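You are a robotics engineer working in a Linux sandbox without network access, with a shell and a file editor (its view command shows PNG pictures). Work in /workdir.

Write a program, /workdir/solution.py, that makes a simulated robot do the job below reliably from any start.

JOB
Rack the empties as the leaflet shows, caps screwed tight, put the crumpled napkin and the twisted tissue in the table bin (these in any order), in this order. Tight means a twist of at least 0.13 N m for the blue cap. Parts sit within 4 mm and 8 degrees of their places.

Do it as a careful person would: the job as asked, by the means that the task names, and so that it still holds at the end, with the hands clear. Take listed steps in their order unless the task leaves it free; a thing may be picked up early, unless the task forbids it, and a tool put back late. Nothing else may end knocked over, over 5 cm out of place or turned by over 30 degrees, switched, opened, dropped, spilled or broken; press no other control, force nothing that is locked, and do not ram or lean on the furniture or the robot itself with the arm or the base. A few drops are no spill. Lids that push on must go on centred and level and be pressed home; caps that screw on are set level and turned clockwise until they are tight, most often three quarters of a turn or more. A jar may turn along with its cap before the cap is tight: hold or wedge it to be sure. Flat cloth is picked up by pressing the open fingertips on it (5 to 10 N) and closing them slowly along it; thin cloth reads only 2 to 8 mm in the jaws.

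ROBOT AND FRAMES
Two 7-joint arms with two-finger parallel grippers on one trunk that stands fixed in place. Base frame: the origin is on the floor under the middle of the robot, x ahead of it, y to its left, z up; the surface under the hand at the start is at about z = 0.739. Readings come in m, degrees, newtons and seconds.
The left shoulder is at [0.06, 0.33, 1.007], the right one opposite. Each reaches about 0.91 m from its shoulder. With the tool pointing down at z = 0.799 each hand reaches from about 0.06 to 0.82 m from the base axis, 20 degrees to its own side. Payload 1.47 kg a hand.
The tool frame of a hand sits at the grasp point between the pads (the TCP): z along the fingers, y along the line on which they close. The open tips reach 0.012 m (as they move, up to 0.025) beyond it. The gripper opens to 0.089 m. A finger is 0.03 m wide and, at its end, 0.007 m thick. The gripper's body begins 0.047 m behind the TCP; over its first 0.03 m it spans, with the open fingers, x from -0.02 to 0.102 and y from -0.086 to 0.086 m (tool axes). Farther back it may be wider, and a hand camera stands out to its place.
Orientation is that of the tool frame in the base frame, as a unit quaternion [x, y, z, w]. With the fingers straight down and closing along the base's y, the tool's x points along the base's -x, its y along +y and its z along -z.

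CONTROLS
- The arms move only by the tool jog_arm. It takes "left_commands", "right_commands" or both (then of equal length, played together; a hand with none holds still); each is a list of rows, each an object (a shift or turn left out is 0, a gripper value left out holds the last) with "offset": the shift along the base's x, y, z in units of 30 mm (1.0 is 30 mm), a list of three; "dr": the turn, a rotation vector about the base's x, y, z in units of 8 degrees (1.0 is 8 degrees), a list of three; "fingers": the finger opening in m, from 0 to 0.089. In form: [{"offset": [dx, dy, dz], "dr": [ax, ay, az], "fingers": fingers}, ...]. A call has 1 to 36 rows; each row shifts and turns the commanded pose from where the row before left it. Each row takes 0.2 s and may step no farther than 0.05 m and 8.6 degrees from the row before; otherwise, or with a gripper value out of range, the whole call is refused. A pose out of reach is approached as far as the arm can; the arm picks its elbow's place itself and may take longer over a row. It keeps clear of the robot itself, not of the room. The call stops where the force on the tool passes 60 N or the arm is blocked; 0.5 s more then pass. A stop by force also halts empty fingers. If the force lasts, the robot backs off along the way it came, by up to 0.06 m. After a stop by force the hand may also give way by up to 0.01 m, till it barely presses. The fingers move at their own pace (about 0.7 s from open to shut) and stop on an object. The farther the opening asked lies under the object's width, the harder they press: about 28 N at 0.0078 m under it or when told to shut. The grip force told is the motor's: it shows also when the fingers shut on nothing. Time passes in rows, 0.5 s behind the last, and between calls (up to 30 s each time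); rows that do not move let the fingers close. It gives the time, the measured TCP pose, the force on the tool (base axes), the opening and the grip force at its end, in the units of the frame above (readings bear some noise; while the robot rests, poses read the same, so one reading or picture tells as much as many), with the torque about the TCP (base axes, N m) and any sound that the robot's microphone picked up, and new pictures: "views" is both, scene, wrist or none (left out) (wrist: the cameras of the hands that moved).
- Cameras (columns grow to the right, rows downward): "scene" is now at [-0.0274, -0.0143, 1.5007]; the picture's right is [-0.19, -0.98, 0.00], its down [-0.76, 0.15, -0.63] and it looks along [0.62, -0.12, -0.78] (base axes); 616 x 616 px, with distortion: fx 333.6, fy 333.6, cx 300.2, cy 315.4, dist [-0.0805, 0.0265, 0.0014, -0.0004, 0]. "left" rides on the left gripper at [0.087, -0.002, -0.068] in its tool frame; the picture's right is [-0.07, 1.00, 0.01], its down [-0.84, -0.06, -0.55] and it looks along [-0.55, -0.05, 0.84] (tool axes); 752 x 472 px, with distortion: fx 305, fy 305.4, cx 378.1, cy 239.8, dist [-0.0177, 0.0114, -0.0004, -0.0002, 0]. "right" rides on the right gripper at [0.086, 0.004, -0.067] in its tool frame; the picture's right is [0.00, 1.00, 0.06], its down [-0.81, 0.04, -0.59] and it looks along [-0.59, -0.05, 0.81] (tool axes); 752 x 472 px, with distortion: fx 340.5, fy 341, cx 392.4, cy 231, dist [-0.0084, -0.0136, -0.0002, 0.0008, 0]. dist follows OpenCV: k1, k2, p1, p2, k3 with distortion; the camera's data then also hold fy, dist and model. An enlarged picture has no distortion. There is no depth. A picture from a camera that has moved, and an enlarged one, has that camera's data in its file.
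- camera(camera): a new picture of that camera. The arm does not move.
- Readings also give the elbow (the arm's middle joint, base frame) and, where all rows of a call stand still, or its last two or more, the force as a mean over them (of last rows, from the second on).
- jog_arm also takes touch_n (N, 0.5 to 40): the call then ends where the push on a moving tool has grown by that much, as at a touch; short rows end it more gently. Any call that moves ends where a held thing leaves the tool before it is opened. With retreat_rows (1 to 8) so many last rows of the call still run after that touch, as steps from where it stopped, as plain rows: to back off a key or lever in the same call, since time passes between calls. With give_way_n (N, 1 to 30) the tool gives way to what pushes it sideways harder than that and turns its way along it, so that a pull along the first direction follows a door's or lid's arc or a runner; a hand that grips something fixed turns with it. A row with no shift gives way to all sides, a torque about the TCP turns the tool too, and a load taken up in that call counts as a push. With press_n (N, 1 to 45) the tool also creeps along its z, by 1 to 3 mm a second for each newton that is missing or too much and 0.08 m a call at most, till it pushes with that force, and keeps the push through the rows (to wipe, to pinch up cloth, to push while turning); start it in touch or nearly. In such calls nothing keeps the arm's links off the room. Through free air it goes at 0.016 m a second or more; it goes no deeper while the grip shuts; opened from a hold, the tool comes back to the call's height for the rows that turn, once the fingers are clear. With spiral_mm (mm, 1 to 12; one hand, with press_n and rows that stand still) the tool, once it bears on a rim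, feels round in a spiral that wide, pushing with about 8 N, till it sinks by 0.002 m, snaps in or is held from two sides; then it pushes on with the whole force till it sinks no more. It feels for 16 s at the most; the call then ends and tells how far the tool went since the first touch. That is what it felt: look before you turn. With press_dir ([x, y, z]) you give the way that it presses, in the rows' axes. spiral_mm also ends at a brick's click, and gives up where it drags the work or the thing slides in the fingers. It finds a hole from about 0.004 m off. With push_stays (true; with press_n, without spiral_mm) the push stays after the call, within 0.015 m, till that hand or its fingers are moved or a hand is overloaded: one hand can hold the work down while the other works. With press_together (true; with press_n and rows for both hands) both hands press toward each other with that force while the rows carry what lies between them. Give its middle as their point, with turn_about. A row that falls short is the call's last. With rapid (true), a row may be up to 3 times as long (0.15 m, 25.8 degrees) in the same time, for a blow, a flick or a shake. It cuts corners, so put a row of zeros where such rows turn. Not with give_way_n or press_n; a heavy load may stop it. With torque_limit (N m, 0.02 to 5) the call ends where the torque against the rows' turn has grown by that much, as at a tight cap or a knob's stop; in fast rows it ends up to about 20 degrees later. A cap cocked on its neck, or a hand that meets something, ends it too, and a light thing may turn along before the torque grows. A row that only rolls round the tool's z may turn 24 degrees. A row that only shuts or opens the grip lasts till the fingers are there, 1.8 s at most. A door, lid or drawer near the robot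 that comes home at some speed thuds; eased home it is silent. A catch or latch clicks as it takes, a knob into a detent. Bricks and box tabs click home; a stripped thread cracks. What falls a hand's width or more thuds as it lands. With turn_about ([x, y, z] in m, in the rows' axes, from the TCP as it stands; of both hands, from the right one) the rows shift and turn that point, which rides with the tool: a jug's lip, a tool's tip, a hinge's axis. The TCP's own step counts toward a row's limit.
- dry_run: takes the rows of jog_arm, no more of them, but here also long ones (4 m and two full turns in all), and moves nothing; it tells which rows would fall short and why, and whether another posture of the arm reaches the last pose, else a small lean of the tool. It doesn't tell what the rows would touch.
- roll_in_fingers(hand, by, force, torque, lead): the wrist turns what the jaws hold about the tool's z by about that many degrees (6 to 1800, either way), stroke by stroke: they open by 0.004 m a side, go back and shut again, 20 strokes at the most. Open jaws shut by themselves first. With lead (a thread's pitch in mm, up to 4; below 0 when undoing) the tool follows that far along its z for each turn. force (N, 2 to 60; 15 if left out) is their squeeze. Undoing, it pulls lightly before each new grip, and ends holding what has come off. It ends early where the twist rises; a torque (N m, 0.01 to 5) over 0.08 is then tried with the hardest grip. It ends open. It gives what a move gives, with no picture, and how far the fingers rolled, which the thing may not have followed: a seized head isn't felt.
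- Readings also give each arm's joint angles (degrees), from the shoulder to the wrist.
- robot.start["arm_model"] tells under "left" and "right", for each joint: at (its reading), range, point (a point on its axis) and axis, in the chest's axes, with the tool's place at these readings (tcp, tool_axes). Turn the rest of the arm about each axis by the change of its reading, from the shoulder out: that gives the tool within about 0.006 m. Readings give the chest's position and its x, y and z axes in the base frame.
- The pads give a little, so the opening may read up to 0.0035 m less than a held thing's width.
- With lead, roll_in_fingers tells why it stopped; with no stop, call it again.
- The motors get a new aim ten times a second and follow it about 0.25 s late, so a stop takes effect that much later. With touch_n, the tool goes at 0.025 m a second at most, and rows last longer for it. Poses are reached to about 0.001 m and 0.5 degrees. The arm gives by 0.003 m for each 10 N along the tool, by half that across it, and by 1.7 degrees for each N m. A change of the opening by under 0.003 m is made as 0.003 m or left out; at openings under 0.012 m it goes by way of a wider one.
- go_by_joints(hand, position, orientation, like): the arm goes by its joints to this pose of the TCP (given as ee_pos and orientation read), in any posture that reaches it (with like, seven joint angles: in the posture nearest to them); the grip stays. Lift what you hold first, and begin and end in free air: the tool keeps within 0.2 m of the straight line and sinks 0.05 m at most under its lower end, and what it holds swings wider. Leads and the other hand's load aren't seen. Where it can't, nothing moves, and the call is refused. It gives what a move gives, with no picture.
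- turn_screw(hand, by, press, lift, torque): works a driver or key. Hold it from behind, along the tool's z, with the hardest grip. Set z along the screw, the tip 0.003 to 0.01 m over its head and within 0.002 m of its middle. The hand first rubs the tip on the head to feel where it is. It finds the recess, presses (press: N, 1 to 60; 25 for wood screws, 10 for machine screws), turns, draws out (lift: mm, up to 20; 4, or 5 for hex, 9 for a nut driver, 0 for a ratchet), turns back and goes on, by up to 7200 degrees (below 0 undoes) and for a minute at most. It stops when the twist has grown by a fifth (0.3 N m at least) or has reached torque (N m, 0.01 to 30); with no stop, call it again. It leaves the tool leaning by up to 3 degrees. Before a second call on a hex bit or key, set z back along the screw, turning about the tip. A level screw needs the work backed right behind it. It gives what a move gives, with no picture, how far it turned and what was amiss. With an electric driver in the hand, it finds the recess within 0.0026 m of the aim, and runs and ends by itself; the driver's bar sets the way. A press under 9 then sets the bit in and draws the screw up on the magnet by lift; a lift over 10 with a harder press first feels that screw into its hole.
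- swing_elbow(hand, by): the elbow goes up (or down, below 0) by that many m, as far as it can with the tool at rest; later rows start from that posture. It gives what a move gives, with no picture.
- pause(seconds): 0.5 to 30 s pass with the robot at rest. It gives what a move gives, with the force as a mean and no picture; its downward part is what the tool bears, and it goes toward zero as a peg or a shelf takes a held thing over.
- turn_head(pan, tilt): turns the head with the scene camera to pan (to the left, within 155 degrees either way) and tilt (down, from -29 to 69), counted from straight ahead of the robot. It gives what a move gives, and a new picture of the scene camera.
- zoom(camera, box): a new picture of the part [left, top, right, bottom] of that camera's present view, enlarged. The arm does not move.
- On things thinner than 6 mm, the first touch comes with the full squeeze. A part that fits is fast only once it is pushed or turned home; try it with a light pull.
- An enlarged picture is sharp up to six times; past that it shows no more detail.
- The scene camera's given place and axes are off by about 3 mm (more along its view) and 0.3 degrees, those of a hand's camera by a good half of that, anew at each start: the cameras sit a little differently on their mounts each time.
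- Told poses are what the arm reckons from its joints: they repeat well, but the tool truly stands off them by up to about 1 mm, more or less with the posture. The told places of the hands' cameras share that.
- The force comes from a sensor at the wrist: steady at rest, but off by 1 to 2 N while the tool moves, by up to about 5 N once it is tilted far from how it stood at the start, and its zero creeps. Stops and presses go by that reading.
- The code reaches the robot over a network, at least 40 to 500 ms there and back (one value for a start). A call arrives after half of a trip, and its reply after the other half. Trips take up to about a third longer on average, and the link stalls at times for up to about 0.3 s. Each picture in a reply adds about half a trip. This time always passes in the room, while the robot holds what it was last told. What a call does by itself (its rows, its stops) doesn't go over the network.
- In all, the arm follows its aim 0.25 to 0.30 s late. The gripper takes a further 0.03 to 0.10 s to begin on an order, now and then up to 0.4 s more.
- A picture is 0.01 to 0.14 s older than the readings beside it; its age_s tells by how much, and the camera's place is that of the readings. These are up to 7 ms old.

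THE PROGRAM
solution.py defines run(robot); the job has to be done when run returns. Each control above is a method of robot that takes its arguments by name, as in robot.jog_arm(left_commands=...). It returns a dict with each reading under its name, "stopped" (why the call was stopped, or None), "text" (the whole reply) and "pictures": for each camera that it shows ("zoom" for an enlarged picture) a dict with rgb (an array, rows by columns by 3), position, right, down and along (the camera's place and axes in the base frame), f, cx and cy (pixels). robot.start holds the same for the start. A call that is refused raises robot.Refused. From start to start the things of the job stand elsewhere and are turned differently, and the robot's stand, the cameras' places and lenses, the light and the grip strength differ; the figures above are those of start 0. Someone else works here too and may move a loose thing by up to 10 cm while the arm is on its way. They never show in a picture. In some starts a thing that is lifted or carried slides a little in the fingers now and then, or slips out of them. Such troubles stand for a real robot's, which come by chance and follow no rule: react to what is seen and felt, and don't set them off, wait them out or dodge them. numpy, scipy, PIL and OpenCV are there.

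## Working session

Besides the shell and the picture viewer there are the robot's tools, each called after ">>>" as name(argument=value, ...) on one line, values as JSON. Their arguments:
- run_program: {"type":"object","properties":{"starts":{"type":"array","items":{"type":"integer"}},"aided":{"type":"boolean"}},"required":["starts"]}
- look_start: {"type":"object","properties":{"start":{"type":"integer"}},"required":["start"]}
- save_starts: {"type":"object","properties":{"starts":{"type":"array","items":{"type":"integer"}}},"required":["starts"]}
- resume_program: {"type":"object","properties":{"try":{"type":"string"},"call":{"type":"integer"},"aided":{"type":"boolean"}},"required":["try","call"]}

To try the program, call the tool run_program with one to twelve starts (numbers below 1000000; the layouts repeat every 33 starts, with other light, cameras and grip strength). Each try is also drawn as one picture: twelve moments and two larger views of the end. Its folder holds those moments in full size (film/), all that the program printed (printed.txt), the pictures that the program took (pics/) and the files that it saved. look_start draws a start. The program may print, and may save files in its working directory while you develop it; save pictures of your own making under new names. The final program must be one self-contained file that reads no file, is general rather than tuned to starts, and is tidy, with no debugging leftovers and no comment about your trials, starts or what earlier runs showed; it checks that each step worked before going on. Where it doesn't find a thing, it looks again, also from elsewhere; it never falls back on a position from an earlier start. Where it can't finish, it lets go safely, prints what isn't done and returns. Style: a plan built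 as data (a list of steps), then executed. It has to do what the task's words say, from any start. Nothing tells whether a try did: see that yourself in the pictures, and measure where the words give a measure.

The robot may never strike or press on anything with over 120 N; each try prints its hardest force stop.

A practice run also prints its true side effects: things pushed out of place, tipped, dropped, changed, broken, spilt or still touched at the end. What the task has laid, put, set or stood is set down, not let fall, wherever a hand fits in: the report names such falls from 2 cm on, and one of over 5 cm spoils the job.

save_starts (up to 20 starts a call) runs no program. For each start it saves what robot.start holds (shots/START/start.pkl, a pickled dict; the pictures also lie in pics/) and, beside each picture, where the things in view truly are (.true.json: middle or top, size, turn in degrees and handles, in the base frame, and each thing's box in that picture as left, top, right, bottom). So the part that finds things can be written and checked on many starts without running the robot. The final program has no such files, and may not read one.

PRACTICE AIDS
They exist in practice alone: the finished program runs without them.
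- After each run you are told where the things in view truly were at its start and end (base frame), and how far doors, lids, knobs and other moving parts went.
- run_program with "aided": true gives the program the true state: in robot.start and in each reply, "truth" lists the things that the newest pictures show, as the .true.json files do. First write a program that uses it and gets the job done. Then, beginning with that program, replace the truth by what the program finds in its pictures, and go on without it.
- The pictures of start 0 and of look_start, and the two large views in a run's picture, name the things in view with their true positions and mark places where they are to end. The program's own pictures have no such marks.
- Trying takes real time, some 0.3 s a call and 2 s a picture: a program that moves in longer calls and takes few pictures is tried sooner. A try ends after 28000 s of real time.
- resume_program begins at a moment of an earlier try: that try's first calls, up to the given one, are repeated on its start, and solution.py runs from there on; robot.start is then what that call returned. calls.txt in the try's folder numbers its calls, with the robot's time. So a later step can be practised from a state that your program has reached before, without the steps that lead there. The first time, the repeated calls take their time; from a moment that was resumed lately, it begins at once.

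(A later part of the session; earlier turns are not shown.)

```bash
cd /workdir; cat src/00_head.py src/05_steps.py src/10_world.py src/15_hand.py
```

```text
"""Clear the table: rack the empties as the leaflet shows, cap the bottles, bin the waste paper.

A hand's pose is written (x, y, z, yaw, tilt): the fingers always close along a level line, yaw is
the bearing of the hand's camera side and a positive tilt raises that side. Lengths are in metres,
angles in degrees.
"""
from collections import Counter
from contextlib import suppress
from dataclasses import dataclass, field, replace
from functools import lru_cache, partial
from itertools import product, takewhile

import cv2
import numpy as np
from scipy import ndimage
from scipy.optimize import least_squares
from scipy.sparse.csgraph import dijkstra
from scipy.spatial.transform import Rotation

UP = np.array([0.0, 0.0, 1.0])
SIDES = ("left", "right")
ROUGH_LEVEL = 0.739     # of the table, as the task tells it; the true level is seen and felt
ALL_ROUND = np.arange(-180.0, 180.0, 10.0)


class Setback(Exception):
    """A step went wrong in a way that a fresh look and another attempt may mend."""


def unit(v):
    return v / np.maximum(np.linalg.norm(v, axis=-1, keepdims=True), 1e-12)


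def dot(a, b):
    return np.sum(a * b, axis=-1)


def bearing(angle):
    """The level unit vector at this angle from the base's x."""
    a = np.radians(angle)
    return np.stack([np.cos(a), np.sin(a), np.zeros_like(a)], axis=-1)


def angle_of(v):
    return np.degrees(np.arctan2(v[..., 1], v[..., 0]))


def wrap(angle):
    return (angle + 180.0) % 360.0 - 180.0


def gap(a, b):
    """The level distance between two points."""
    return float(np.hypot(a[0] - b[0], a[1] - b[1]))


def tool_axes(yaw, tilt):
    """The tool's x, y and z as the columns of a matrix."""
    yaw, tilt = np.broadcast_arrays(np.asarray(yaw, float), np.asarray(tilt, float))
    out, t = bearing(yaw), np.radians(tilt)[..., None]
    return np.stack([out * np.cos(t) + UP * np.sin(t), bearing(yaw - 90.0),
                     out * np.sin(t) - UP * np.cos(t)], axis=-1)


def raised(pose, rise):
    return pose + [0, 0, rise, 0, 0]


def between(a, b, step, turn):
    """Poses from just after a up to b, at most a step and a turn apart."""
    d = np.asarray(b) - a
    n = int(np.ceil(max(np.linalg.norm(d[:3]) / step, np.hypot(d[3], d[4]) / turn, 1.0)))
    return a + d * (np.arange(1, n + 1) / n)[:, None]


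# ---------------------------------------------------------------------------------------------
# The plan
# ---------------------------------------------------------------------------------------------

@dataclass(frozen=True, eq=False)
class Step:
    action: str         # the method of Job that carries it out
    thing: str = None
    hole: str = None    # of the caddy, as seen by one who reads the leaflet

    def __str__(self):
        return " ".join(filter(None, (self.action.replace("_", " "), self.thing, self.hole and f"({self.hole})")))


PLAN = [
    Step("get_bearings"),
    Step("free_the_hemmed_in"),
    Step("rack", "bottle", "back left"),
    Step("rack", "bottle", "back middle"),
    Step("screw_on", "cap", "back left"),
    Step("screw_on", "cap", "back middle"),
    Step("rack", "can", "back right"),
    Step("rack", "glass", "front left"),
    Step("rack", "glass", "front middle"),
    Step("rack", "cup", "front right"),
    Step("throw_away", "paper"),
    Step("throw_away", "paper"),
    Step("look_it_over"),
]


# ---------------------------------------------------------------------------------------------
# The things of the job
# ---------------------------------------------------------------------------------------------

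# How the inner or upper side of an edge differs from the other one, in brightness and in blueness.
ANY, BRIGHTER, BLUER, LESS_BLUE = (0, 0), (1, 0), (0, 1), (0, -1)
# The part of a ring that shows. A rim shows whole from its own end, an end-on ring only from near the axis.
FRONT, BACK, WHOLE, RIM, END_ON = range(5)


@dataclass(frozen=True)
class Kind:
    """A round thing at scale 1: its shape, its looks and how it is held."""
    name: str
    profile: tuple          # (height, radius) from the foot up
    rings: tuple = ()       # edges round it: (height, radius, part, contrast)
    sides: tuple = ()       # stretches of its silhouette: (from height, to height, contrast)
    patches: tuple = ()     # level discs of one colour: (height, radius, colour)
    flank: tuple = ()       # the patches that it shows on its side, if they are others
    rest: float = 90.0      # how far from upright it lies on a level top
    give: float = 0.0       # how much lower it then lies than its shape suggests
    bite: float = 0.0       # how far below the top the fingertips reach
    squeeze: tuple = ()     # how far under its width the fingers first close on it as it stands, and as it lies
    hold: float = 1.3       # the grip force that is enough to carry it
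    likely: float = 0.2     # how well it has to match the pictures to count as seen on the table
    distinct: float = 0.48  # how much of its outline has to show to tell it from its empty place in the caddy


KINDS = {kind.name: kind for kind in (
    Kind("bottle", rest=92.0, give=0.0036, bite=0.014, squeeze=(.0011, .0020), distinct=0.3,
         profile=((0, .020), (.003, .0255), (.007, .028), (.120, .028), (.130, .026), (.142, .0205), (.152, .0140),
                  (.172, .0134)),
         rings=((.1555, .0152, FRONT, BLUER), (.1585, .0135, FRONT, LESS_BLUE),
                (.1585, .0152, BACK, BLUER), (.1555, .0130, BACK, LESS_BLUE),
                (.157, .0154, END_ON, ANY), (.157, .0128, END_ON, ANY), (.121, .028, END_ON, ANY),
                (.108, .028, FRONT, LESS_BLUE), (.064, .028, FRONT, BRIGHTER),
                (.008, .028, FRONT, BRIGHTER), (.001, .0215, FRONT, BRIGHTER)),
         sides=((.012, .055, ANY), (.076, .104, BLUER), (.118, .145, ANY)),
         patches=((.088, .023, "blue"), (.030, .015, "other"), (.135, .010, "other"))),
    Kind("can", bite=0.028, squeeze=(.0001, .0001), hold=0.9,
         profile=((0, .022), (.011, .0263), (.120, .0263), (.134, .0222)),
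         rings=((.134, .0218, RIM, ANY), (.134, .0218, RIM, ANY), (.116, .0263, FRONT, BLUER),
                (.116, .0263, FRONT, BLUER), (.012, .0263, RIM, ANY)),
         sides=((.014, .058, ANY), (.072, .118, ANY)),
         patches=((.065, .012, "yellow"), (.105, .008, "yellow"), (.134, .014, "other"))),
    Kind("glass", rest=87.7, bite=0.025, squeeze=(.005, .005), likely=0.33,
         profile=((0, .0255), (.088, .029)),
         rings=((.088, .0290, WHOLE, ANY), (.088, .0290, BACK, ANY), (.088, .0275, FRONT, ANY),
                (.010, .0235, WHOLE, ANY), (0, .0255, FRONT, ANY)),
         sides=((.008, .038, ANY), (.048, .078, ANY)),
         patches=((.050, .015, "other"), (.010, .015, "amber"), (.080, .018, "other"))),
    Kind("cup", rest=84.5, bite=0.022, squeeze=(.007, .011), likely=0.4, distinct=0.64,
         profile=((0, .022), (.069, .0272), (.072, .0295)),
         rings=((.0712, .0296, WHOLE, ANY), (.0712, .0296, BACK, ANY), (.0712, .0268, FRONT, ANY),
                (0, .022, FRONT, ANY)),
         sides=((.006, .030, ANY), (.039, .063, ANY)),
         patches=((.072, .024, "pale"),), flank=((.036, .016, "amber"),)),
    Kind("cap", bite=0.012, squeeze=(.012, .012), likely=0.3, distinct=0.62,
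         profile=((0, .0163), (.015, .0163)),
         rings=((.0147, .0160, BACK, ANY), (.0147, .0160, BACK, BLUER), (.015, .0148, FRONT, ANY),
                (.0003, .0158, FRONT, ANY), (.0003, .0158, FRONT, BLUER)),
         sides=((.002, .013, BLUER),),
         patches=((.015, .012, "blue"),)),
    Kind("bin", likely=0.35,
         profile=((0, .0592), (.124, .0685), (.130, .070)),
         rings=((.128, .0712, BACK, BLUER), (.128, .0708, WHOLE, ANY), (.129, .0672, WHOLE, ANY),
                (0, .0592, FRONT, ANY)),
         sides=((.010, .055, ANY), (.070, .115, BLUER)),
         patches=((.130, .050, "dark"), (.065, .040, "dark"))),
    Kind("paper", profile=((0, .6), (.2, 1), (.8, 1), (1, .6))),
)}
NECK = replace(KINDS["bottle"], rings=KINDS["bottle"].rings[:7], sides=((.162, .170, ANY),))
CAP_SEATED = 0.0125     # how far a tight cap reaches down over the neck
PAPER_MIDDLE = 0.015    # the height of a paper's middle above the table
PAPER_PINCH = 0.012     # the opening that holds a paper


@dataclass(eq=False)
class Thing:
    kind: Kind
    foot: np.ndarray        # the middle of its underside
    axis: np.ndarray        # from the foot to the top
    scale: np.ndarray       # along the axis, and across it

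    @property
    def profile(self):
        return (np.array(self.kind.profile) * self.scale).T

    @property
    def height(self):
        return self.profile[0, -1]

    @property
    def middle(self):
        return self.at(self.height / 2)

    @property
    def slant(self):
        return float(np.degrees(np.arccos(np.clip(self.axis[..., 2].max(), -1, 1))))

    @property
    def toppled(self):
        return self.slant > 5 and self.kind.name != "paper"

    @property
    def patches(self):
        return self.kind.flank if self.kind.flank and self.slant > 55 else self.kind.patches

    def set_down(self, spot, yaw=0.0):
        """The thing standing on a spot; a paper lies there, along this bearing."""
        if self.kind.name == "paper":
            return replace(self, foot=spot + PAPER_MIDDLE * UP - bearing(yaw) * self.height / 2, axis=bearing(yaw))
        return replace(self, foot=spot, axis=UP)

    def laid_down(self, spot, yaw, slant=None):
        """The thing on its side, or propped at a slant, with its middle over a spot and its top toward a bearing."""
        slant = np.radians(self.kind.rest if slant is None else slant)
        heights, radii = self.profile
        rise = np.max((radii - self.kind.give) * np.sin(slant) - (heights - self.height / 2) * np.cos(slant))
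        axis = bearing(yaw) * np.sin(slant) + UP * np.cos(slant)
        return replace(self, foot=spot + rise * UP - axis * self.height / 2, axis=axis)

    def at(self, height):
        return self.foot + height * self.axis

    def radius(self, height):
        return np.interp(height, *self.profile)

    def skin(self, levels=9):
        """Points all over its surface."""
        heights = np.union1d(np.linspace(0, self.height, levels), self.profile[0])[:, None, None]
        one = unit(np.cross(self.axis, [0.6, 0.0, 0.8]))
        turn = np.linspace(0, 2 * np.pi, 16, endpoint=False)[:, None]
        spokes = np.cos(turn) * one + np.sin(turn) * np.cross(self.axis, one)
        return (self.at(heights) + self.radius(heights) * spokes).reshape(-1, 3)

    def distance(self, points):
        """How far points lie outside it."""
        along = (points - self.foot) @ self.axis
        beside = np.linalg.norm(points - self.at(along[..., None]), axis=-1) - self.radius(along)
        if self.kind.name == "bin":
            beside = np.maximum(beside, np.minimum(-beside - 0.007, 1.0) * (along > 0.01))
        return outside(beside, np.maximum(-along, along - self.height))

    def outline(self, eye):
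        """Points on the edges that an eye sees, the edges' directions and contrasts, and which of them face it.

        The foot and the axis may hold many poses at once.
        """
        foot, axis = self.foot[..., None, :], self.axis[..., None, :]
        if self.kind.name == "cap":     # its outline is the same from both ends
            away = dot(eye - foot, axis)[..., None] < self.height / 2
            foot, axis = foot + away * self.height * axis, np.where(away, -axis, axis)
        rise = dot(eye - foot, axis)
        out = eye - foot - rise[..., None] * axis
        span, out = np.linalg.norm(out, axis=-1), unit(out)
        rings = np.repeat([(*ring, *contrast) for *ring, contrast in self.kind.rings], 24, axis=0)
        sides = np.repeat([(height, *contrast) for low, high, contrast in self.kind.sides
                           for height in np.linspace(low, high, 5)], 2, axis=0)
        height = np.concatenate([rings[:, 0], sides[:, 0]]) * self.scale[0]
        radius = np.concatenate([rings[:, 1] * self.scale[1], self.radius(height[len(rings):])])
        slope = (self.radius(height + 0.001) - self.radius(height - 0.001)) / 0.002
        index = np.arange(len(height))
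        ring, hand = index < len(rings), (-1) ** index
        grazing = (radius + slope * (rise - height)) / np.maximum(span, 1e-6)
        turn = np.where(ring, (index + 0.38 * (index // 24)) * np.pi / 12, np.arccos(np.clip(grazing, -1, 1)) * hand)
        spoke = np.cos(turn)[..., None] * out + np.sin(turn)[..., None] * np.cross(axis, out)
        direction = np.where(ring[:, None], np.cross(axis, spoke), hand[:, None] * (axis + slope[:, None] * spoke))
        front, beyond = np.cos(turn) >= grazing, (rise - height) * np.sign(height - self.height / 2)
        shows = front, ~front, True, front | (beyond > 0), span < 0.6 * beyond
        facing = np.where(ring, np.choose(np.resize(rings[:, 2], len(ring)).astype(int), shows), np.abs(grazing) < 0.9)
        return (foot + height[:, None] * axis + radius[:, None] * spoke, direction,
                np.vstack([rings[:, 3:], sides[:, 1:]]), facing)


def carried(load, place, axes):
    """A load, which is a thing given in the tool frame, in the base frame."""
    return replace(load, foot=place + load.foot @ axes.T, axis=load.axis @ axes.T)


def as_load(thing, place, axes):
    return replace(thing, foot=(thing.foot - place) @ axes, axis=thing.axis @ axes)


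def outside(*beyond):
    """The distance from a body, given how far points lie beyond each pair of its faces."""
    beyond = np.array(np.broadcast_arrays(*beyond))
    return np.linalg.norm(np.maximum(beyond, 0), axis=0) + np.minimum(beyond.max(0), 0)


def border(corners, count):
    """Points along the sides of a polygon, and the sides' directions."""
    corners = np.asarray(corners, float)
    sides = np.roll(corners, -1, axis=0) - corners
    points = corners[:, None] + np.linspace(0.06, 0.94, count)[:, None] * sides[:, None]
    return points.reshape(-1, 3), np.repeat(unit(sides), count, axis=0)


@dataclass(eq=False)
class Fixture:
    """Something that stands on the table and faces the robot. Its own axes run right, back and up."""
    place: np.ndarray
    yaw: float              # the bearing of its back
    scale: float = 1.0

    def point(self, local):
        """Base coordinates of its own; the place and the yaw may hold many poses at once."""
        right, back, up = np.moveaxis(np.asarray(local, float) * self.scale, -1, 0)[..., None]
        place, yaw = self.place, np.asarray(self.yaw)
        if yaw.ndim:
            place, yaw = place[:, None], yaw[:, None]
        return place + right * bearing(yaw - 90) + back * bearing(yaw) + up * UP

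    def local(self, points):
        return [(points - self.place) @ axis for axis in (bearing(self.yaw - 90), bearing(self.yaw), UP)]

    def outline(self, eye):
        """Its edges, run so that the brighter side lies on their left."""
        points, directions = self.edges()
        start = self.point(points)
        return start, self.point(points + directions) - start, np.array([BRIGHTER]), True


class Caddy(Fixture):
    HALF = np.array([0.135, 0.090])
    TOP, FLOOR = 0.040, 0.006
    HOLES = {"back left": (-.09, .045, .0293), "back middle": (0, .045, .0293), "back right": (.09, .045, .0278),
             "front left": (-.09, -.038, .0280), "front middle": (0, -.038, .0280), "front right": (.09, -.038, .0260)}

    def hole(self, name):
        """The middle of a hole's floor."""
        return self.point([*self.HOLES[name][:2], self.FLOOR])

    def face(self, margin=0.0):
        return [(*(self.HALF + margin) * corner, self.TOP) for corner in ((-1, -1), (1, -1), (1, 1), (-1, 1))]

    def edges(self):
        turn = np.arange(0.0, 360.0, 10.0)
        rims = [([u, v, self.TOP] + r * bearing(turn), bearing(turn - 90)) for u, v, r in self.HOLES.values()]
        return [np.vstack(part) for part in zip(border(self.face(), 16), *rims)]

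    def patches(self):
        """Points that look pale, and points that do not."""
        webs = [(u, v, self.TOP) for u in (-.045, .045) for v in (-.04, 0, .04)]
        holes = np.array([(u, v + 0.012, self.TOP) for u, v, _ in self.HOLES.values()])
        return np.vstack([webs, border(self.face(-0.012), 3)[0]]), np.vstack([holes, border(self.face(0.015), 4)[0]])

    def skin(self):
        top = np.array(self.face())
        return self.point(np.vstack([top, top * [1, 1, 0]]))

    def distance(self, points):
        right, back, up = self.local(points)
        half = self.HALF * self.scale
        return outside(np.abs(right) - half[0], np.abs(back) - half[1], up - self.TOP * self.scale)


class Leaflet(Fixture):
    """A board that leans back. Its place is the middle of its lower edge."""
    HALF, RIDGE, TOP, DEPTH = 0.210, 0.142, 0.268, 0.195

    def face(self, margin=0.0):
        half, low, high = self.HALF + margin, -margin / self.TOP, 1 + margin / self.TOP
        return [(u, self.RIDGE * k, self.TOP * k) for u, k in ((-half, low), (half, low), (half, high), (-half, high))]

    def edges(self):
        return border(self.face(), 24)

    def patches(self):
        return border(self.face(-0.02), 5)[0], border(self.face(0.02), 5)[0]

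    def skin(self):
        return self.point([*self.face(), (-self.HALF, self.DEPTH, 0), (self.HALF, self.DEPTH, 0)])

    def distance(self, points):
        right, back, up = (v / self.scale for v in self.local(points))
        before = (up * self.RIDGE - back * self.TOP) / np.hypot(self.TOP, self.RIDGE)
        return outside(np.abs(right) - self.HALF, np.max([before, up - self.TOP, back - self.DEPTH], axis=0)) * self.scale


@dataclass
class Table:
    WIDTH = 1.29
    centre: np.ndarray
    yaw: float
    half: np.ndarray

    def point(self, deep, wide):
        """The point of the top at these fractions (-1 to 1) away from the robot and to the left."""
        deep, wide = np.broadcast_arrays(np.asarray(deep, float), np.asarray(wide, float))
        return (self.centre + deep[..., None] * self.half[0] * bearing(self.yaw)
                + wide[..., None] * self.half[1] * bearing(self.yaw + 90))

    def grid(self, step):
        deep, wide = (np.arange(-1, 1, step / half) for half in self.half)
        return self.point(deep[:, None], wide[None, :])

    def distance(self, points):
        """How far points lie from the wall that stands at the table's right end."""
        return (points - self.centre) @ bearing(self.yaw + 90) + self.half[1]


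@dataclass
class World:
    """What is known of the table and all that is on it."""
    table: Table
    caddy: Caddy = None
    leaflet: Leaflet = None
    bin: Thing = None
    loose: list = field(default_factory=list)
    done: list = field(default_factory=list)        # steps of the plan
    setbacks: int = 0                               # in the present step

    @property
    def level(self):
        return self.table.centre[2]

    def racked(self, step):
        """The thing of a step as it sits when the step is done."""
        thing = Thing(KINDS[step.thing], self.caddy.hole(step.hole), UP, np.full(2, self.caddy.scale))
        if step.thing == "cap":
            thing.foot = thing.at((KINDS["bottle"].profile[-1][0] - CAP_SEATED) * self.caddy.scale)
        return thing

    def in_caddy(self):
        return [self.racked(step) for step in self.done if step.hole]

    def bodies(self):
        return [body for body in (self.caddy, self.leaflet, self.bin, *self.loose, *self.in_caddy()) if body]

    def after(self, thing, *moved):
        """The world as it would be with a loose thing taken away, or moved."""
        return replace(self, loose=[other for other in self.loose if other is not thing] + list(moved))

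    def missing(self):
        """How many things of each name the open steps need that are not known to lie on the table."""
        needed = Counter(step.thing for step in PLAN if step.thing and step not in self.done)
        return needed - Counter(thing.kind.name for thing in self.loose)


# ---------------------------------------------------------------------------------------------
# The shape and reach of the arms
# ---------------------------------------------------------------------------------------------

SHOULDER = {"left": np.array([0.06, 0.33, 1.007]), "right": np.array([0.06, -0.33, 1.007])}
WIDE_OPEN = 0.088
FINGER_LINK = 0.055


def splay(opening):
    """The angle, in radians, of the links that carry the fingers."""
    return np.arcsin((opening / 2 - 0.0088) / FINGER_LINK)


def fingertip(opening):
    """How far the fingertips reach beyond the TCP."""
    return FINGER_LINK * np.cos(splay(opening)) - 0.0293


def hand_parts(opening):
    """Convex parts of a hand in its tool frame, each a stack of sections (z, x from, x to, y from, y to)."""
    tip, pad, knee = fingertip(opening), opening / 2, splay(opening) + 0.47
    knee_y, knee_z = FINGER_LINK * np.sin(knee) + 0.036, FINGER_LINK * np.cos(knee) - 0.089
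    finger = [
        [(tip, -.016, .016, pad, pad + .007), (tip - .015, -.016, .016, pad, pad + .014),
         (tip - .055, -.016, .016, pad, pad + .020)],
        [(tip - .042, -.010, .010, pad + .005, pad + .020), (knee_z, -.010, .010, pad, knee_y),
         (-.095, -.010, .010, .020, .052)],
    ]
    body = [
        [(-.047, -.023, .023, -.030, .030), (-.075, -.026, .026, -.052, .052), (-.140, -.037, .037, -.052, .052)],
        [(-.062, .070, .113, -.020, .020), (-.110, .070, .113, -.020, .020), (-.140, .030, .050, -.020, .020)],
        [(-.092, -.058, -.030, -.020, .020), (-.126, -.058, -.030, -.020, .020)],
        [(-.140, -.042, .042, -.042, .042), (-.300, -.045, .045, -.045, .045)],
    ]
    mirrored = [[(z, x0, x1, -y1, -y0) for z, x0, x1, y0, y1 in part] for part in finger]
    return [np.array(part) for part in (finger[0], mirrored[0], finger[1], mirrored[1], *body)]


def corners_of(part):
    return np.array([(x, y, z) for z, x0, x1, y0, y1 in part for x in (x0, x1) for y in (y0, y1)])


def surface_of(part):
    """Points all over a part, the closer together the nearer it is to the fingertips."""
    step = 0.011 if part[0, 0] > -0.1 else 0.03

    def spread(a, b):
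        return np.linspace(a, b, int(abs(b - a) / step) + 2)

    levels = np.unique(np.concatenate([spread(a, b) for a, b in zip(part[:, 0], part[1:, 0])]))
    points = []
    for z in levels:
        x0, x1, y0, y1 = (np.interp(-z, -part[:, 0], side) for side in part.T[1:])
        points += [(x, y, z) for x in spread(x0, x1) for y in spread(y0, y1)
                   if z == levels[-1] or x in (x0, x1) or y in (y0, y1)]
    return np.array(points)


@lru_cache(maxsize=None)
def hand_points(millimetres):
    """Points on the two fingers, and on the rest of the hand, at this opening."""
    clouds = [surface_of(part) for part in hand_parts(millimetres / 1000)]
    return np.vstack(clouds[:2]), np.vstack(clouds[2:])


def to_base(poses, points):
    """Points of the tool frame in the base frame, for one pose or many."""
    return poses[..., None, :3] + points @ np.swapaxes(tool_axes(poses[..., 3], poses[..., 4]), -1, -2)


def posture(side, poses):
    """For the elbow-up arm at these poses: its slack in reaching them, the last joint's roll, elbow and wrist."""
    upper, lower = 0.2977, 0.3512
    axes = tool_axes(poses[..., 3], poses[..., 4])
    along, target = axes[..., 2], poses[..., :3] - SHOULDER[side]
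    forearm = ahead = unit(target * [1, 1, 0])
    for _ in range(8):
        offset = unit(forearm - along * dot(forearm, along)[..., None])
        wrist = target - 0.247 * along - 0.076 * offset
        span = np.linalg.norm(wrist, axis=-1, keepdims=True)
        reach, out = np.clip(span, 0.1, upper + lower - 1e-4), unit(wrist * [1, 1, 0])
        bend = np.arccos((lower ** 2 + reach ** 2 - upper ** 2) / (2 * lower * reach))
        slope = np.arccos(wrist[..., 2:] / span) + bend
        forearm = out * np.sin(slope + 0.2225) + UP * np.cos(slope + 0.2225)
    guess = poses[..., 3] - angle_of(target)
    roll = np.degrees(np.arctan2(dot(np.cross(axes[..., 0], offset), along), dot(offset, axes[..., 0])))
    roll = guess + wrap(roll - guess)
    slack = np.min([0.632 - span[..., 0], span[..., 0] - 0.27, dot(wrist, ahead) - 0.04,
                    (156 - np.abs(roll)) / 1000, (60 - np.abs(roll - guess)) / 1000,
                    (0.97 - dot(forearm, along)) / 2], axis=0)
    wrist = wrist + SHOULDER[side]
    return slack, roll, wrist - lower * (out * np.sin(slope) + UP * np.cos(slope)), wrist
```

```bash
cd /workdir; cat src/20_view.py src/25_find.py src/27_stock.py
```

```text
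# ---------------------------------------------------------------------------------------------
# Pictures
# ---------------------------------------------------------------------------------------------

@dataclass
class Camera:
    """What has been learnt about a camera: how it sits on its mount, and how it renders colours."""
    doubt: np.ndarray       # how far the told place may be off, in metres and radians
    mount: np.ndarray = field(default_factory=lambda: np.zeros(6))
    wood: np.ndarray = None
    white: np.ndarray = field(default_factory=lambda: np.zeros(2))


class View:
    """A picture together with its camera's place and lens."""

    def __init__(self, camera, picture, robot_parts=()):
        self.camera = camera
        self.log = np.log(cv2.GaussianBlur(picture["rgb"].astype(np.float32), (0, 0), 0.7) + 6.0)
        speckle = np.abs(cv2.Laplacian(self.log, -1)).mean(-1)
        self.grain = cv2.medianBlur(cv2.convertScaleAbs(speckle, alpha=500), 21) / np.float32(500)
        self.told = (np.array(picture["position"], float),
                     np.array([picture[k] for k in ("right", "down", "along")], float))
        self.focal = np.array([picture["f"], picture.get("fy", picture["f"])], float)
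        self.centre = np.array([picture["cx"], picture["cy"]], float)
        self.dist = np.array(picture.get("dist", np.zeros(5)), float)
        self.size = np.array(self.log.shape[1::-1])
        self.robot_parts = robot_parts
        self.colours = None
        self.cover([])

    @property
    def origin(self):
        return self.told[0] + self.camera.mount[:3] @ self.told[1]

    @property
    def axes(self):
        return cv2.Rodrigues(self.camera.mount[3:])[0] @ self.told[1]

    @property
    def tint(self):
        """How red and how blue each pixel is against its green, whatever its brightness."""
        return self.log[..., ::2] - self.log[..., 1:2]

    def project(self, points):
        """Pixels of points; what lies behind or far beside the camera lands outside the picture."""
        p = (points - self.origin) @ self.axes.T
        xy = p[..., :2] / np.maximum(p[..., 2:], 1e-3)
        xy /= np.maximum(np.abs(xy).max(-1, keepdims=True) / 20, 1)
        if self.dist.any():
            k1, k2, p1, p2, k3 = self.dist
            x, y = np.moveaxis(np.clip(xy, -1.6, 1.6), -1, 0)
            r2 = np.minimum(x * x + y * y, 2.4)
            xy = xy * (1 + r2 * (k1 + r2 * (k2 + r2 * k3)))[..., None] + np.stack(
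                [2 * p1 * x * y + p2 * (r2 + 2 * x * x), p1 * (r2 + 2 * y * y) + 2 * p2 * x * y], axis=-1)
        return xy * self.focal + self.centre

    def sharpness(self, point):
        """Pixels per metre at a point."""
        return self.focal[0] / max((point - self.origin) @ self.axes[2], 0.03)

    def cover(self, bodies):
        """From now on, leave out the pixels that show the robot or one of these bodies."""
        self.hidden = np.zeros(self.log.shape[:2], np.uint8)
        for points in [*self.robot_parts, *(body.skin() for body in bodies)]:
            points = points[(points - self.origin) @ self.axes[2] > 0.005]
            if len(points) > 2:
                cv2.fillConvexPoly(self.hidden, cv2.convexHull(np.round(self.project(points)).astype(np.int32)), 1)
        self.hidden = cv2.dilate(self.hidden, np.ones((5, 5), np.uint8))
        self.hidden[[0, 1, -2, -1]] = self.hidden[:, [0, 1, -2, -1]] = 1

    def cover_before(self, thing, bodies):
        """Cover those of the bodies that stand apart from a thing, between it and the camera."""
        points = np.vstack([thing.skin()[::3], thing.middle])
        rays = self.origin + np.linspace(0.2, 0.96, 48)[:, None, None] * (points - self.origin)
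        self.cover([body for body in bodies if body.distance(rays).min() < 0.003 and body.distance(points).min() > 0])

    def cells(self, pixels):
        """The rows and columns of pixels, and which of them are not covered."""
        u, v = np.moveaxis(np.clip(pixels + 0.5, 0, self.size - 1).astype(int), -1, 0)
        return (v, u), self.hidden[v, u] == 0

    def box_round(self, points):
        """The box for zoom() that shows these points, in the picture's own proportions."""
        pixels = np.clip(self.project(points), 0, self.size)
        low, high = pixels.min(0), pixels.max(0)
        half = self.size / 2 * np.clip(np.max((high - low) / self.size), 1 / 6, 1.0)
        middle = np.clip((low + high) / 2, half, self.size - half)
        return [int(round(v)) for v in (*(middle - half), *(middle + half))]

    def colour(self, name):
        """How much each pixel has of a named colour, from 0 to 1."""
        if self.colours is None:
            off = self.tint - self.camera.wood
            wood = (np.abs(off).max(-1) < 0.1) & (self.hidden == 0)
            light = self.log[..., 1] - (np.median(self.log[..., 1][wood]) if wood.sum() > 500 else 4.0)
            blue = ramp((self.tint - self.camera.white) @ [-1, 1], 0.05, 0.35)
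            grey = ramp(-off[..., 0], 0.15, 0.35)
            pale = ramp(light, 0.35, 0.8) * ramp(-off[..., 0], 0.1, 0.25) * (1 - blue)
            glare = (light > 0.9) & (cv2.morphologyEx(light, cv2.MORPH_GRADIENT, np.ones((5, 5))) < 0.03)
            self.colours = {
                "blue": blue,
                "yellow": ramp(-off[..., 1], 0.35, 0.75),
                "amber": ramp(-off[..., 1], 0.05, 0.22) * ramp(light, 0.0, 0.2),
                "pale": pale,
                "crumpled": pale * (1 - 0.42 * ndimage.maximum_filter(glare, 13)),
                "dark": ramp(-light, -0.5, 0.2) * grey,
                "other": ramp(-off[..., 0], 0.05, 0.16) * ramp(light, -0.15, 0.1),
            }
        return self.colours[name]

    def trace(self, body, reach):
        """A body's edges in this picture: pixels, normals, which can be seen, and how strong an edge of the
        right contrast there is at each whole pixel up to this reach to both sides."""
        points, directions, contrasts, facing = body.outline(self.origin)
        pixels = self.project(points)
        normals = unit(self.project(points + 1e-3 * directions) - pixels)[..., ::-1] * [1, -1]
        cells, shown = self.cells(pixels)
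        probes = np.concatenate(np.broadcast_arrays(pixels, normals, contrasts), -1, dtype=np.float32).reshape(-1, 3, 2)
        strength = np.vstack([self.edges(*batch.swapaxes(0, 1), reach)
                              for batch in np.array_split(probes, len(probes) // 20000 + 1)]).reshape(*shown.shape, -1)
        noise = 1.5 * self.grain[cells][..., None]
        return pixels, normals, facing & shown, np.sqrt(np.maximum(strength ** 2 - noise ** 2, 0))

    def edges(self, pixels, normals, contrasts, reach):
        """The strength of steps and ridges along a short line through each pixel."""
        line = pixels[:, None] + np.arange(-reach - 2, reach + 3, dtype=np.float32)[:, None] * normals[:, None]
        values = cv2.remap(self.log, line, None, cv2.INTER_LINEAR, borderMode=cv2.BORDER_REPLICATE)
        step = values[:, 3:-1] - values[:, 1:-3]
        ridge = values[:, 2:-2] - (values[:, 4:] + values[:, :-4]) / 2
        light = np.exp(values[..., 1] - values[..., 1].max(-1, keepdims=True))
        signed = contrasts[:, :1] * (light[:, 3:-1] - light[:, 1:-3]) + contrasts[:, 1:] * (step[..., 2] - step[..., 0])
        return np.where(contrasts.any(-1, keepdims=True), np.maximum(signed, 0),
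                        np.sqrt(np.mean(step ** 2 + ridge ** 2, axis=-1)))


def ramp(value, low, high):
    return np.clip((value - low) / (high - low), 0, 1)


def colour_share(views, colour, points):
    """The mean of a colour over the last axis of points, held down where little of them is seen."""
    total, seen = 0.0, 0.3 * points.shape[-2]
    for view in views:
        cells, shown = view.cells(view.project(points))
        total, seen = total + (view.colour(colour)[cells] * shown).sum(-1), seen + shown.sum(-1)
    return total / seen


def edge_share(views, body, slack):
    """How much of a body's outline lies on edges, within a slack; and how much of it is seen at all."""
    total, seen = 0.0, 0.0
    for view in views:
        middle = body.outline(view.origin)[0].reshape(-1, 3).mean(0)
        *_, shown, strength = view.trace(body, int(slack * view.sharpness(middle) + 0.5))
        total, seen = total + (ramp(strength.max(-1), 0.04, 0.16) * shown).mean(-1), seen + shown.mean(-1)
    return total / (seen + 0.1), seen


def plainest(views, poses, slack):
    """The index of that one of a body's many poses for which its edges speak most."""
    share, seen = edge_share(views, poses, slack)
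    return np.argmax((share - 0.3) * seen)


def snap(build, start, doubt, views, reaches):
    """Adjust figures, each within about its doubt, till the body built from them lies on the pictures' edges."""
    start, doubt = np.asarray(start, float), np.asarray(doubt, float)
    scaled = np.zeros(len(start))
    for reach in reaches:
        body, matches = build(start + scaled * doubt), []
        for view in views:
            span = int(reach * view.sharpness(body.skin().mean(0))) + 2
            pixels, normals, shown, strength = view.trace(body, span)
            if shown.sum() < 5:
                continue
            peak = 1 + np.argmax((strength * np.exp(-(np.arange(-span, span + 1) / span) ** 2))[:, 1:-1], axis=1)
            before, at, after = (strength[np.arange(len(peak)), peak + k] for k in (-1, 0, 1))
            offset = peak - span + np.clip((after - before) / (2 * np.maximum(2 * at - before - after, 1e-6)), -1, 1)
            weight = shown * ramp(at, 0.03, 0.16) / (0.25 * span)
            matches.append((view, dot(pixels, normals) + offset, normals, weight))

        def misfit(figures):
            trial = build(start + figures * doubt)
            errors = [weight * (dot(view.project(trial.outline(view.origin)[0]), normals) - target)
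                      for view, target, normals, weight in matches]
            errors = np.concatenate([np.zeros(0), *errors])
            return np.concatenate([0.5 * np.sign(errors) * np.sqrt(np.log1p(errors ** 2)), figures])

        scaled = least_squares(misfit, scaled, diff_step=None, xtol=1e-3, ftol=1e-4, max_nfev=12).x
    return build(start + scaled * doubt)


# ---------------------------------------------------------------------------------------------
# Finding things in pictures
# ---------------------------------------------------------------------------------------------

FINE = (0.004, 0.002, 0.001)        # how far an edge is sought in the rounds of a fit


def best_run(values):
    """Start, end and sum of the stretch with the largest sum."""
    total = np.concatenate([[0.0], np.cumsum(values)])
    end = int(np.argmax(total - np.minimum.accumulate(total)))
    start = int(np.argmin(total[:end + 1]))
    return start, end, total[end] - total[start]


def wood_tint(view, points):
    """The table's tint, from points of which many lie on it."""
    cells, shown = view.cells(view.project(points))
    tints = view.tint[cells][shown]
    wood = np.median(tints[tints[:, 0] > np.median(tints[:, 0])], axis=0)
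    return np.median(tints[np.abs(tints - wood).max(-1) < 0.15], axis=0)


def find_table(view, z):
    """The rectangle on level z that the table's colour fills best."""
    ahead = angle_of(view.axes[2])
    steps = np.arange(-1.0, 1.0, 0.01)
    middle = 0.7 * bearing(ahead) + z * UP

    def plan(yaw):
        return middle + steps[:, None, None] * bearing(yaw) + steps[None, :, None] * bearing(yaw + 90)

    wood = wood_tint(view, plan(ahead)[75:110, 60:140])
    gain = (np.abs(view.tint - wood).max(axis=-1) < 0.3 * wood[0]) - 0.3
    best = None
    for yaw in ahead + np.arange(-40.0, 40.0, 0.5):
        where, shown = view.cells(view.project(plan(yaw)))
        cells = gain[where] * shown
        rows = (75, 120)
        for _ in range(3):
            *cols, _ = best_run(cells[rows[0]:rows[1]].sum(0))
            *rows, total = best_run(cells[:, cols[0]:cols[1]].sum(1))
        if best is None or total > best[0]:
            best = total, yaw, (np.array([rows, cols]) - 100.5) * 0.01
    _, yaw, ends = best
    ends[1, 0] = max(ends[1, 0], ends[1, 1] - Table.WIDTH)
    centre = middle + ends[0].mean() * bearing(yaw) + ends[1].mean() * bearing(yaw + 90)
    return Table(centre, yaw, (ends[:, 1] - ends[:, 0]) / 2)


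def find_fixture(views, shape, places, yaws, scales):
    """The pale fixture that best matches the pictures, fitted to their edges, and how well it does."""
    pale, rest = shape(np.zeros(3), 0.0).patches()
    inside = shape(np.zeros(3), np.median(yaws)).point(pale.mean(0))
    places = places[np.argsort(-colour_share(views, "pale", places[:, None] + inside))[:1500]]
    found = []
    for scale in scales:
        poses = shape(np.repeat(places, len(yaws), axis=0), np.tile(yaws, len(places)), scale)
        best = np.argmax(colour_share(views, "pale", poses.point(pale))
                         - colour_share(views, "pale", poses.point(rest)))
        fit = snap(lambda f: shape(f[:3], *f[3:]), [*poses.place[best], poses.yaw[best], scale],
                   [0.02, 0.02, 0.005, 5, 0.04], views, (0.025, 0.015, 0.008, 0.004))
        found.append((edge_share(views, fit, 0.004)[0], fit))
    return max(found, key=lambda pair: pair[0])[::-1]


def align_cameras(views, caddy, doubt, reaches):
    """Fit the caddy and the cameras' mounts together, and return the caddy."""
    cameras = list({id(view.camera): view.camera for view in views}.values())

    def build(figures):
        for camera, mount in zip(cameras, figures[5:].reshape(-1, 6)):
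            camera.mount = mount
        return Caddy(figures[:3], *figures[3:5])

    return snap(build, np.concatenate([caddy.place, [caddy.yaw, caddy.scale], *(c.mount for c in cameras)]),
                np.concatenate([doubt, *(c.doubt for c in cameras)]), views, reaches)


def disc(radius):
    """The middle of a level disc, and six points round it."""
    return np.vstack([np.zeros(3), radius * bearing(np.arange(0.0, 360.0, 60.0))])


def likeness(views, thing):
    """How well the colours of a thing, in one pose or many, agree with the pictures."""
    def share(height, points, colour):
        return colour_share(views, colour, thing.at(height * thing.scale[0])[..., None, :] + points)

    shares = [share(height, disc(radius), colour) for height, radius, colour in thing.patches]
    height, _, colour = thing.patches[0]
    around = share(height, disc(thing.profile[1].max() + 0.012)[1:], colour)
    return np.maximum(shares[0] - 0.6 * around, 0) * np.mean(np.add(shares, 0.3), axis=0)


def shifted(thing, figures):
    """A thing moved by x and y and turned on the table, by one set of these figures or many."""
    axis = Rotation.from_rotvec(figures[..., 2:3] * UP, degrees=True).apply(thing.axis)
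    return replace(thing, foot=thing.middle + figures[..., :3] * [1, 1, 0] - axis * thing.height / 2, axis=axis)


def refit(views, thing, reaches, growth=1e-6):
    """The thing moved along the table, turned if it lies and grown if it may, till it meets the pictures' edges."""
    return snap(lambda figures: replace(shifted(thing, figures), scale=thing.scale + figures[3:]),
                np.zeros(5), [0.01, 0.01, 6.0, growth, growth], views, reaches)


def find_near(views, thing, spread):
    """A thing where its edges are best seen within this spread of where it was, and how well they are."""
    steps = np.arange(-spread, spread + 0.001, 0.002)
    turns = range(-90, 90, 10) if thing.kind.name == "cap" else (-4, 0, 4)
    moves = np.array(list(product(steps, steps, turns if thing.toppled else [0])))
    best = moves[plainest(views, shifted(thing, moves), 0.001)]
    thing = refit(views, shifted(thing, best), FINE[1:])
    return thing, edge_share(views, thing, 0.0005)[0]


def guess_pose(views, thing, places, slant, slack):
    """The pose at this slant, on one of these places, in which a thing best matches the pictures."""
    thing = thing.laid_down(np.zeros(3), np.arange(0.0, 360.0, 5.0 if slant % 180 else 360.0), slant)
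    height, radius, colour = thing.patches[0]
    marks = thing.at(height * thing.scale[0])
    share = colour_share(views, colour, places[:, None] + marks[0] * UP + disc(radius / 2)[[0, 1, 3, 5]])
    places = places[np.argsort(-share)[:250 if slant % 180 else 4000]]
    thing.foot = (places[:, None] + thing.foot - marks * [1, 1, 0]).reshape(-1, 3)
    thing.axis = np.tile(thing.axis, (len(places), 1))
    colours = likeness(views, thing)
    keep = np.argsort(-colours)[:1200 if slant % 180 else 600]
    thing.foot, thing.axis = thing.foot[keep], thing.axis[keep]
    best = np.argmax(np.sqrt(colours[keep]) * edge_share(views, thing, slack)[0])
    return replace(thing, foot=thing.foot[best], axis=thing.axis[best])


def find_standing(views, thing, places):
    slack, growth = (0.006, 0.05) if thing.kind.name == "bin" else (0.003, 1e-6)
    return refit(views, guess_pose(views, thing, places, 0, slack), (2 * slack, slack, 0.002), growth)


def find_lying(views, thing, places):
    thing = refit(views, guess_pose(views, thing, places, thing.kind.rest, 0.003), (0.006, 0.003, 0.002))
    ways_round = [find_near(views, shifted(thing, np.array([0.0, 0.0, turn])), 0.02)[0] for turn in (0, 180)]
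    return max(thing, *ways_round, key=partial(match, views))


def find_propped(views, thing, places, slant):
    """A thing that has come to rest anyhow, at about this slant."""
    thing = guess_pose(views, thing, places, slant, 0.005)

    def build(figures):
        axis = unit(thing.axis + figures[3:])
        return replace(thing, foot=thing.middle + figures[:3] - axis * thing.height / 2, axis=axis)

    return snap(build, np.zeros(6), [0.01] * 3 + [0.15] * 3, views, (0.008, 0.006, *FINE))


def match(views, thing):
    return float(np.sqrt(likeness(views, thing)) * edge_share(views, thing, 0.0015)[0])


def find_paper(views, plan, step):
    """The largest lump on this grid of table points that could be a wad of paper, or None."""
    white = colour_share(views, "crumpled", plan[..., None, :] + 0.012 * UP) > 0.55
    lumps, count = ndimage.label(ndimage.binary_opening(white), np.ones((3, 3)))
    rim = np.ones_like(white)
    rim[1:-1, 1:-1] = False
    paper, largest = None, 0.0004
    for label in set(range(1, count + 1)) - set(lumps[rim]):
        spots = plan[lumps == label]
        area = len(spots) * step ** 2
        axis = np.linalg.svd(spots - spots.mean(0), full_matrices=False)[2][0]
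        frame = np.array([axis, np.cross(UP, axis)])
        low, high = np.percentile((spots - spots.mean(0)) @ frame.T, [1, 99], axis=0)
        length, width = high - low + step
        if largest < area < 0.004 and length < 0.13 and width < 0.065:
            foot = spots.mean(0) + (low[0] - step / 2) * axis + PAPER_MIDDLE * UP
            paper, largest = Thing(KINDS["paper"], foot, axis, np.array([length, np.clip(width / 2, .014, .022)])), area
    return paper


def find_close(view, thing, spread, lenience=0.0):
    """A thing as one picture from close by shows it, within this spread of where it should be; or None."""
    if thing.kind.name == "paper":
        spine = thing.at(np.linspace(0.3, 0.7, 9)[:, None] * thing.height)
        return thing if colour_share([view], "other", spine) + 3 * lenience > 0.5 else None
    found, share = find_near([view], thing, spread)
    return found if share + lenience > (0.35 if thing.toppled else 0.48) else None


def is_mouth_up(view, cap):
    """Whether a cap shows a bright rim round a darker inside."""
    spokes = cap.radius(0) * bearing(ALL_ROUND)
    rim, inside = (view.log[..., 1][view.cells(view.project(cap.at(cap.height) + np.multiply.outer(parts, spokes)))[0]]
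                   for parts in ((0.85, 0.93), (0.6, 0.7)))
    return np.percentile(rim.max(0) - inside.mean(0), 30) > 0.10


def follow_caddy(views, caddy, reaches):
    """The caddy moved along the table till it meets the pictures' edges, and how well the part that is seen does."""
    caddy = snap(lambda f: Caddy(caddy.place + [f[0], f[1], 0], caddy.yaw + f[2], caddy.scale),
                 np.zeros(3), [0.01, 0.01, 3.0], views, reaches)
    share, seen = edge_share(views, caddy, 0.0015)
    return caddy, share + 0.05 / (seen + 0.1)


def find_load(view, load, place, axes):
    """A load as it has swung, and perhaps slid, between the pads."""
    ways = np.array([np.cross([0, 1, 0], UP @ axes), [0, 1, 0], -UP @ axes])     # out, across and down
    pads = np.array([0, 0, 0.012])

    def build(figures):
        turn = Rotation.from_rotvec(figures[..., 3:] @ ways[:2], degrees=True)
        foot = pads + turn.apply(load.foot - pads) + figures[..., :3] @ ways
        return carried(replace(load, foot=foot, axis=turn.apply(load.axis)), place, axes)

    slides = np.array(list(product(range(-8, 9, 2), [0], range(-36, 40, 3), [0], range(-15, 16, 3)))) / [1e3, 1, 1e3, 1, 1]
    slides = slides[slides[:, 2] < -(load.at(load.height) - 2 * pads) @ ways[2]]
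    stayed = snap(build, np.zeros(5), [0.0004, 0.0003, 0.001, 1.0, 1.0], [view], FINE)
    slid = snap(build, slides[plainest([view], build(slides), 0.001)], [0.002, 0.0003, 0.002, 2.0, 2.0], [view], FINE)
    gain = edge_share([view], slid, 0.0007)[0] - edge_share([view], stayed, 0.0007)[0]
    return as_load(slid if gain > 0.12 else stayed, place, axes)


# ---------------------------------------------------------------------------------------------
# Taking stock of the table
# ---------------------------------------------------------------------------------------------

SLANTS = (0, 20, 40, 62, 85, 112, 180)      # at which a thing that has fallen is sought


def locate_fixtures(world, wholes, views):
    """Bring caddy and leaflet up to date. The first sight of them also teaches each camera's colours."""
    table, share = world.table, 0.0
    for view in wholes:
        view.camera.wood = wood_tint(view, table.grid(0.02))
    if world.caddy:
        for view in views:
            view.cover([body for body in world.bodies() if isinstance(body, Thing)])
        caddy, share = follow_caddy(views, world.caddy, (0.008, *FINE))
    if share < 0.6:
        for view in views:
            view.cover([])
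        caddy, _ = find_fixture(wholes, Caddy, table.grid(0.01).reshape(-1, 3), table.yaw + np.arange(-75, 76, 7.5), [1])
        if world.caddy:
            caddy = Caddy(np.array([*caddy.place[:2], world.level]), caddy.yaw, world.caddy.scale)
        else:
            caddy = align_cameras(views, caddy, [0.02, 0.02, 0.01, 8, 0.06], (0.012, 0.006, 0.003, 0.002))
        caddy, share = follow_caddy(views, caddy, (0.008, *FINE))
    if share < 0.35:
        raise Setback("the caddy is not to be seen")
    world.caddy, table.centre[2] = caddy, caddy.place[2]
    if world.leaflet is None:
        for view in wholes:
            cells, _ = view.cells(view.project(caddy.point(caddy.patches()[0])))
            view.camera.white = np.median(view.tint[cells], axis=0)
        for view in wholes + views:
            view.colours = None
            view.cover([caddy])
        world.leaflet, _ = find_fixture(wholes, Leaflet, table.grid(0.015).reshape(-1, 3),
                                        table.yaw + np.arange(-30, 31, 5), [0.94, 1.0, 1.06])


def search(views, world, name):
    """The best match for a thing anywhere in reach that no known body accounts for, or None."""
    for view in views:
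        view.cover(world.bodies())
    if name == "paper":
        return find_paper(views, world.table.grid(0.003)[4:-4, 4:-4], 0.003)
    places = world.table.grid(0.004)[3:-3, 3:-3].reshape(-1, 3)
    reach = np.min([np.linalg.norm((places - shoulder)[:, :2], axis=1) for shoulder in SHOULDER.values()], axis=0)
    places, kind = places[reach < 0.96], KINDS[name]
    thing, beside = Thing(kind, places[0], UP, np.full(2, 1.0 if name == "bin" else world.caddy.scale)), world.caddy.distance(places)
    best = find_standing(views, thing, places[beside > 0])
    share = match(views, best)
    if name == "bottle" or (name != "bin" and (share < 0.5 or world.done)):
        lying = find_lying(views, thing, places[beside > 0])
        if (lying_share := match(views, lying)) > share + 0.08:
            best, share = lying, lying_share
    if name != "bin" and share < 0.6 and world.done:
        for view in views:
            view.cover([body for body in world.bodies() if body is not world.caddy])
        places = np.vstack([places, *(places[beside < 0] + rise * Caddy.TOP * UP for rise in (0.5, 1.0))])
        propped = max((find_propped(views, thing, places, slant) for slant in SLANTS), key=partial(match, views))
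        if (propped_share := match(views, propped) - 0.12) > share:
            best, share = propped, propped_share
    return best if share > kind.likely else None


def follow(views, world, thing):
    """A known thing where it is now, or None if it is gone. What can't be seen is taken to have stayed."""
    spot, others = np.array([*thing.middle[:2], world.level]), [body for body in world.bodies() if body is not thing]
    if thing.kind.name == "paper":
        for view in views:
            view.cover(others)
        steps = np.arange(-0.07, 0.07, 0.002)[:, None]
        found = find_paper(views, spot + steps[:, None] * [1, 0, 0] + steps * [0, 1, 0], 0.002)
    else:
        for view in views:
            view.cover_before(thing, others)
        resting = thing.laid_down(spot, angle_of(thing.axis)) if thing.toppled else thing.set_down(spot)
        found, share = find_near(views, resting, 0.008)
        if thing is world.bin and not world.done:
            found = refit(views, found, FINE, 0.05)
        found = found if share > 0.5 and match(views, found) > thing.kind.likely else None
    seen = sum(view.cells(view.project(thing.skin()))[1].mean() for view in views)
    return found or (thing if seen < 0.7 else None)


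def take_stock(world, views):
    """Bring the bin and the loose things up to date, the plainest to see first."""
    world.bin = world.bin and follow(views, world, world.bin)
    world.loose = list(filter(None, [follow(views, world, thing) for thing in world.loose]))
    world.bin = world.bin or search(views, world, "bin")
    for name in ("cup", "can", "bottle", "paper", "cap", "glass"):
        while world.missing()[name] and (thing := search(views, world, name)):
            world.loose.append(thing)
```

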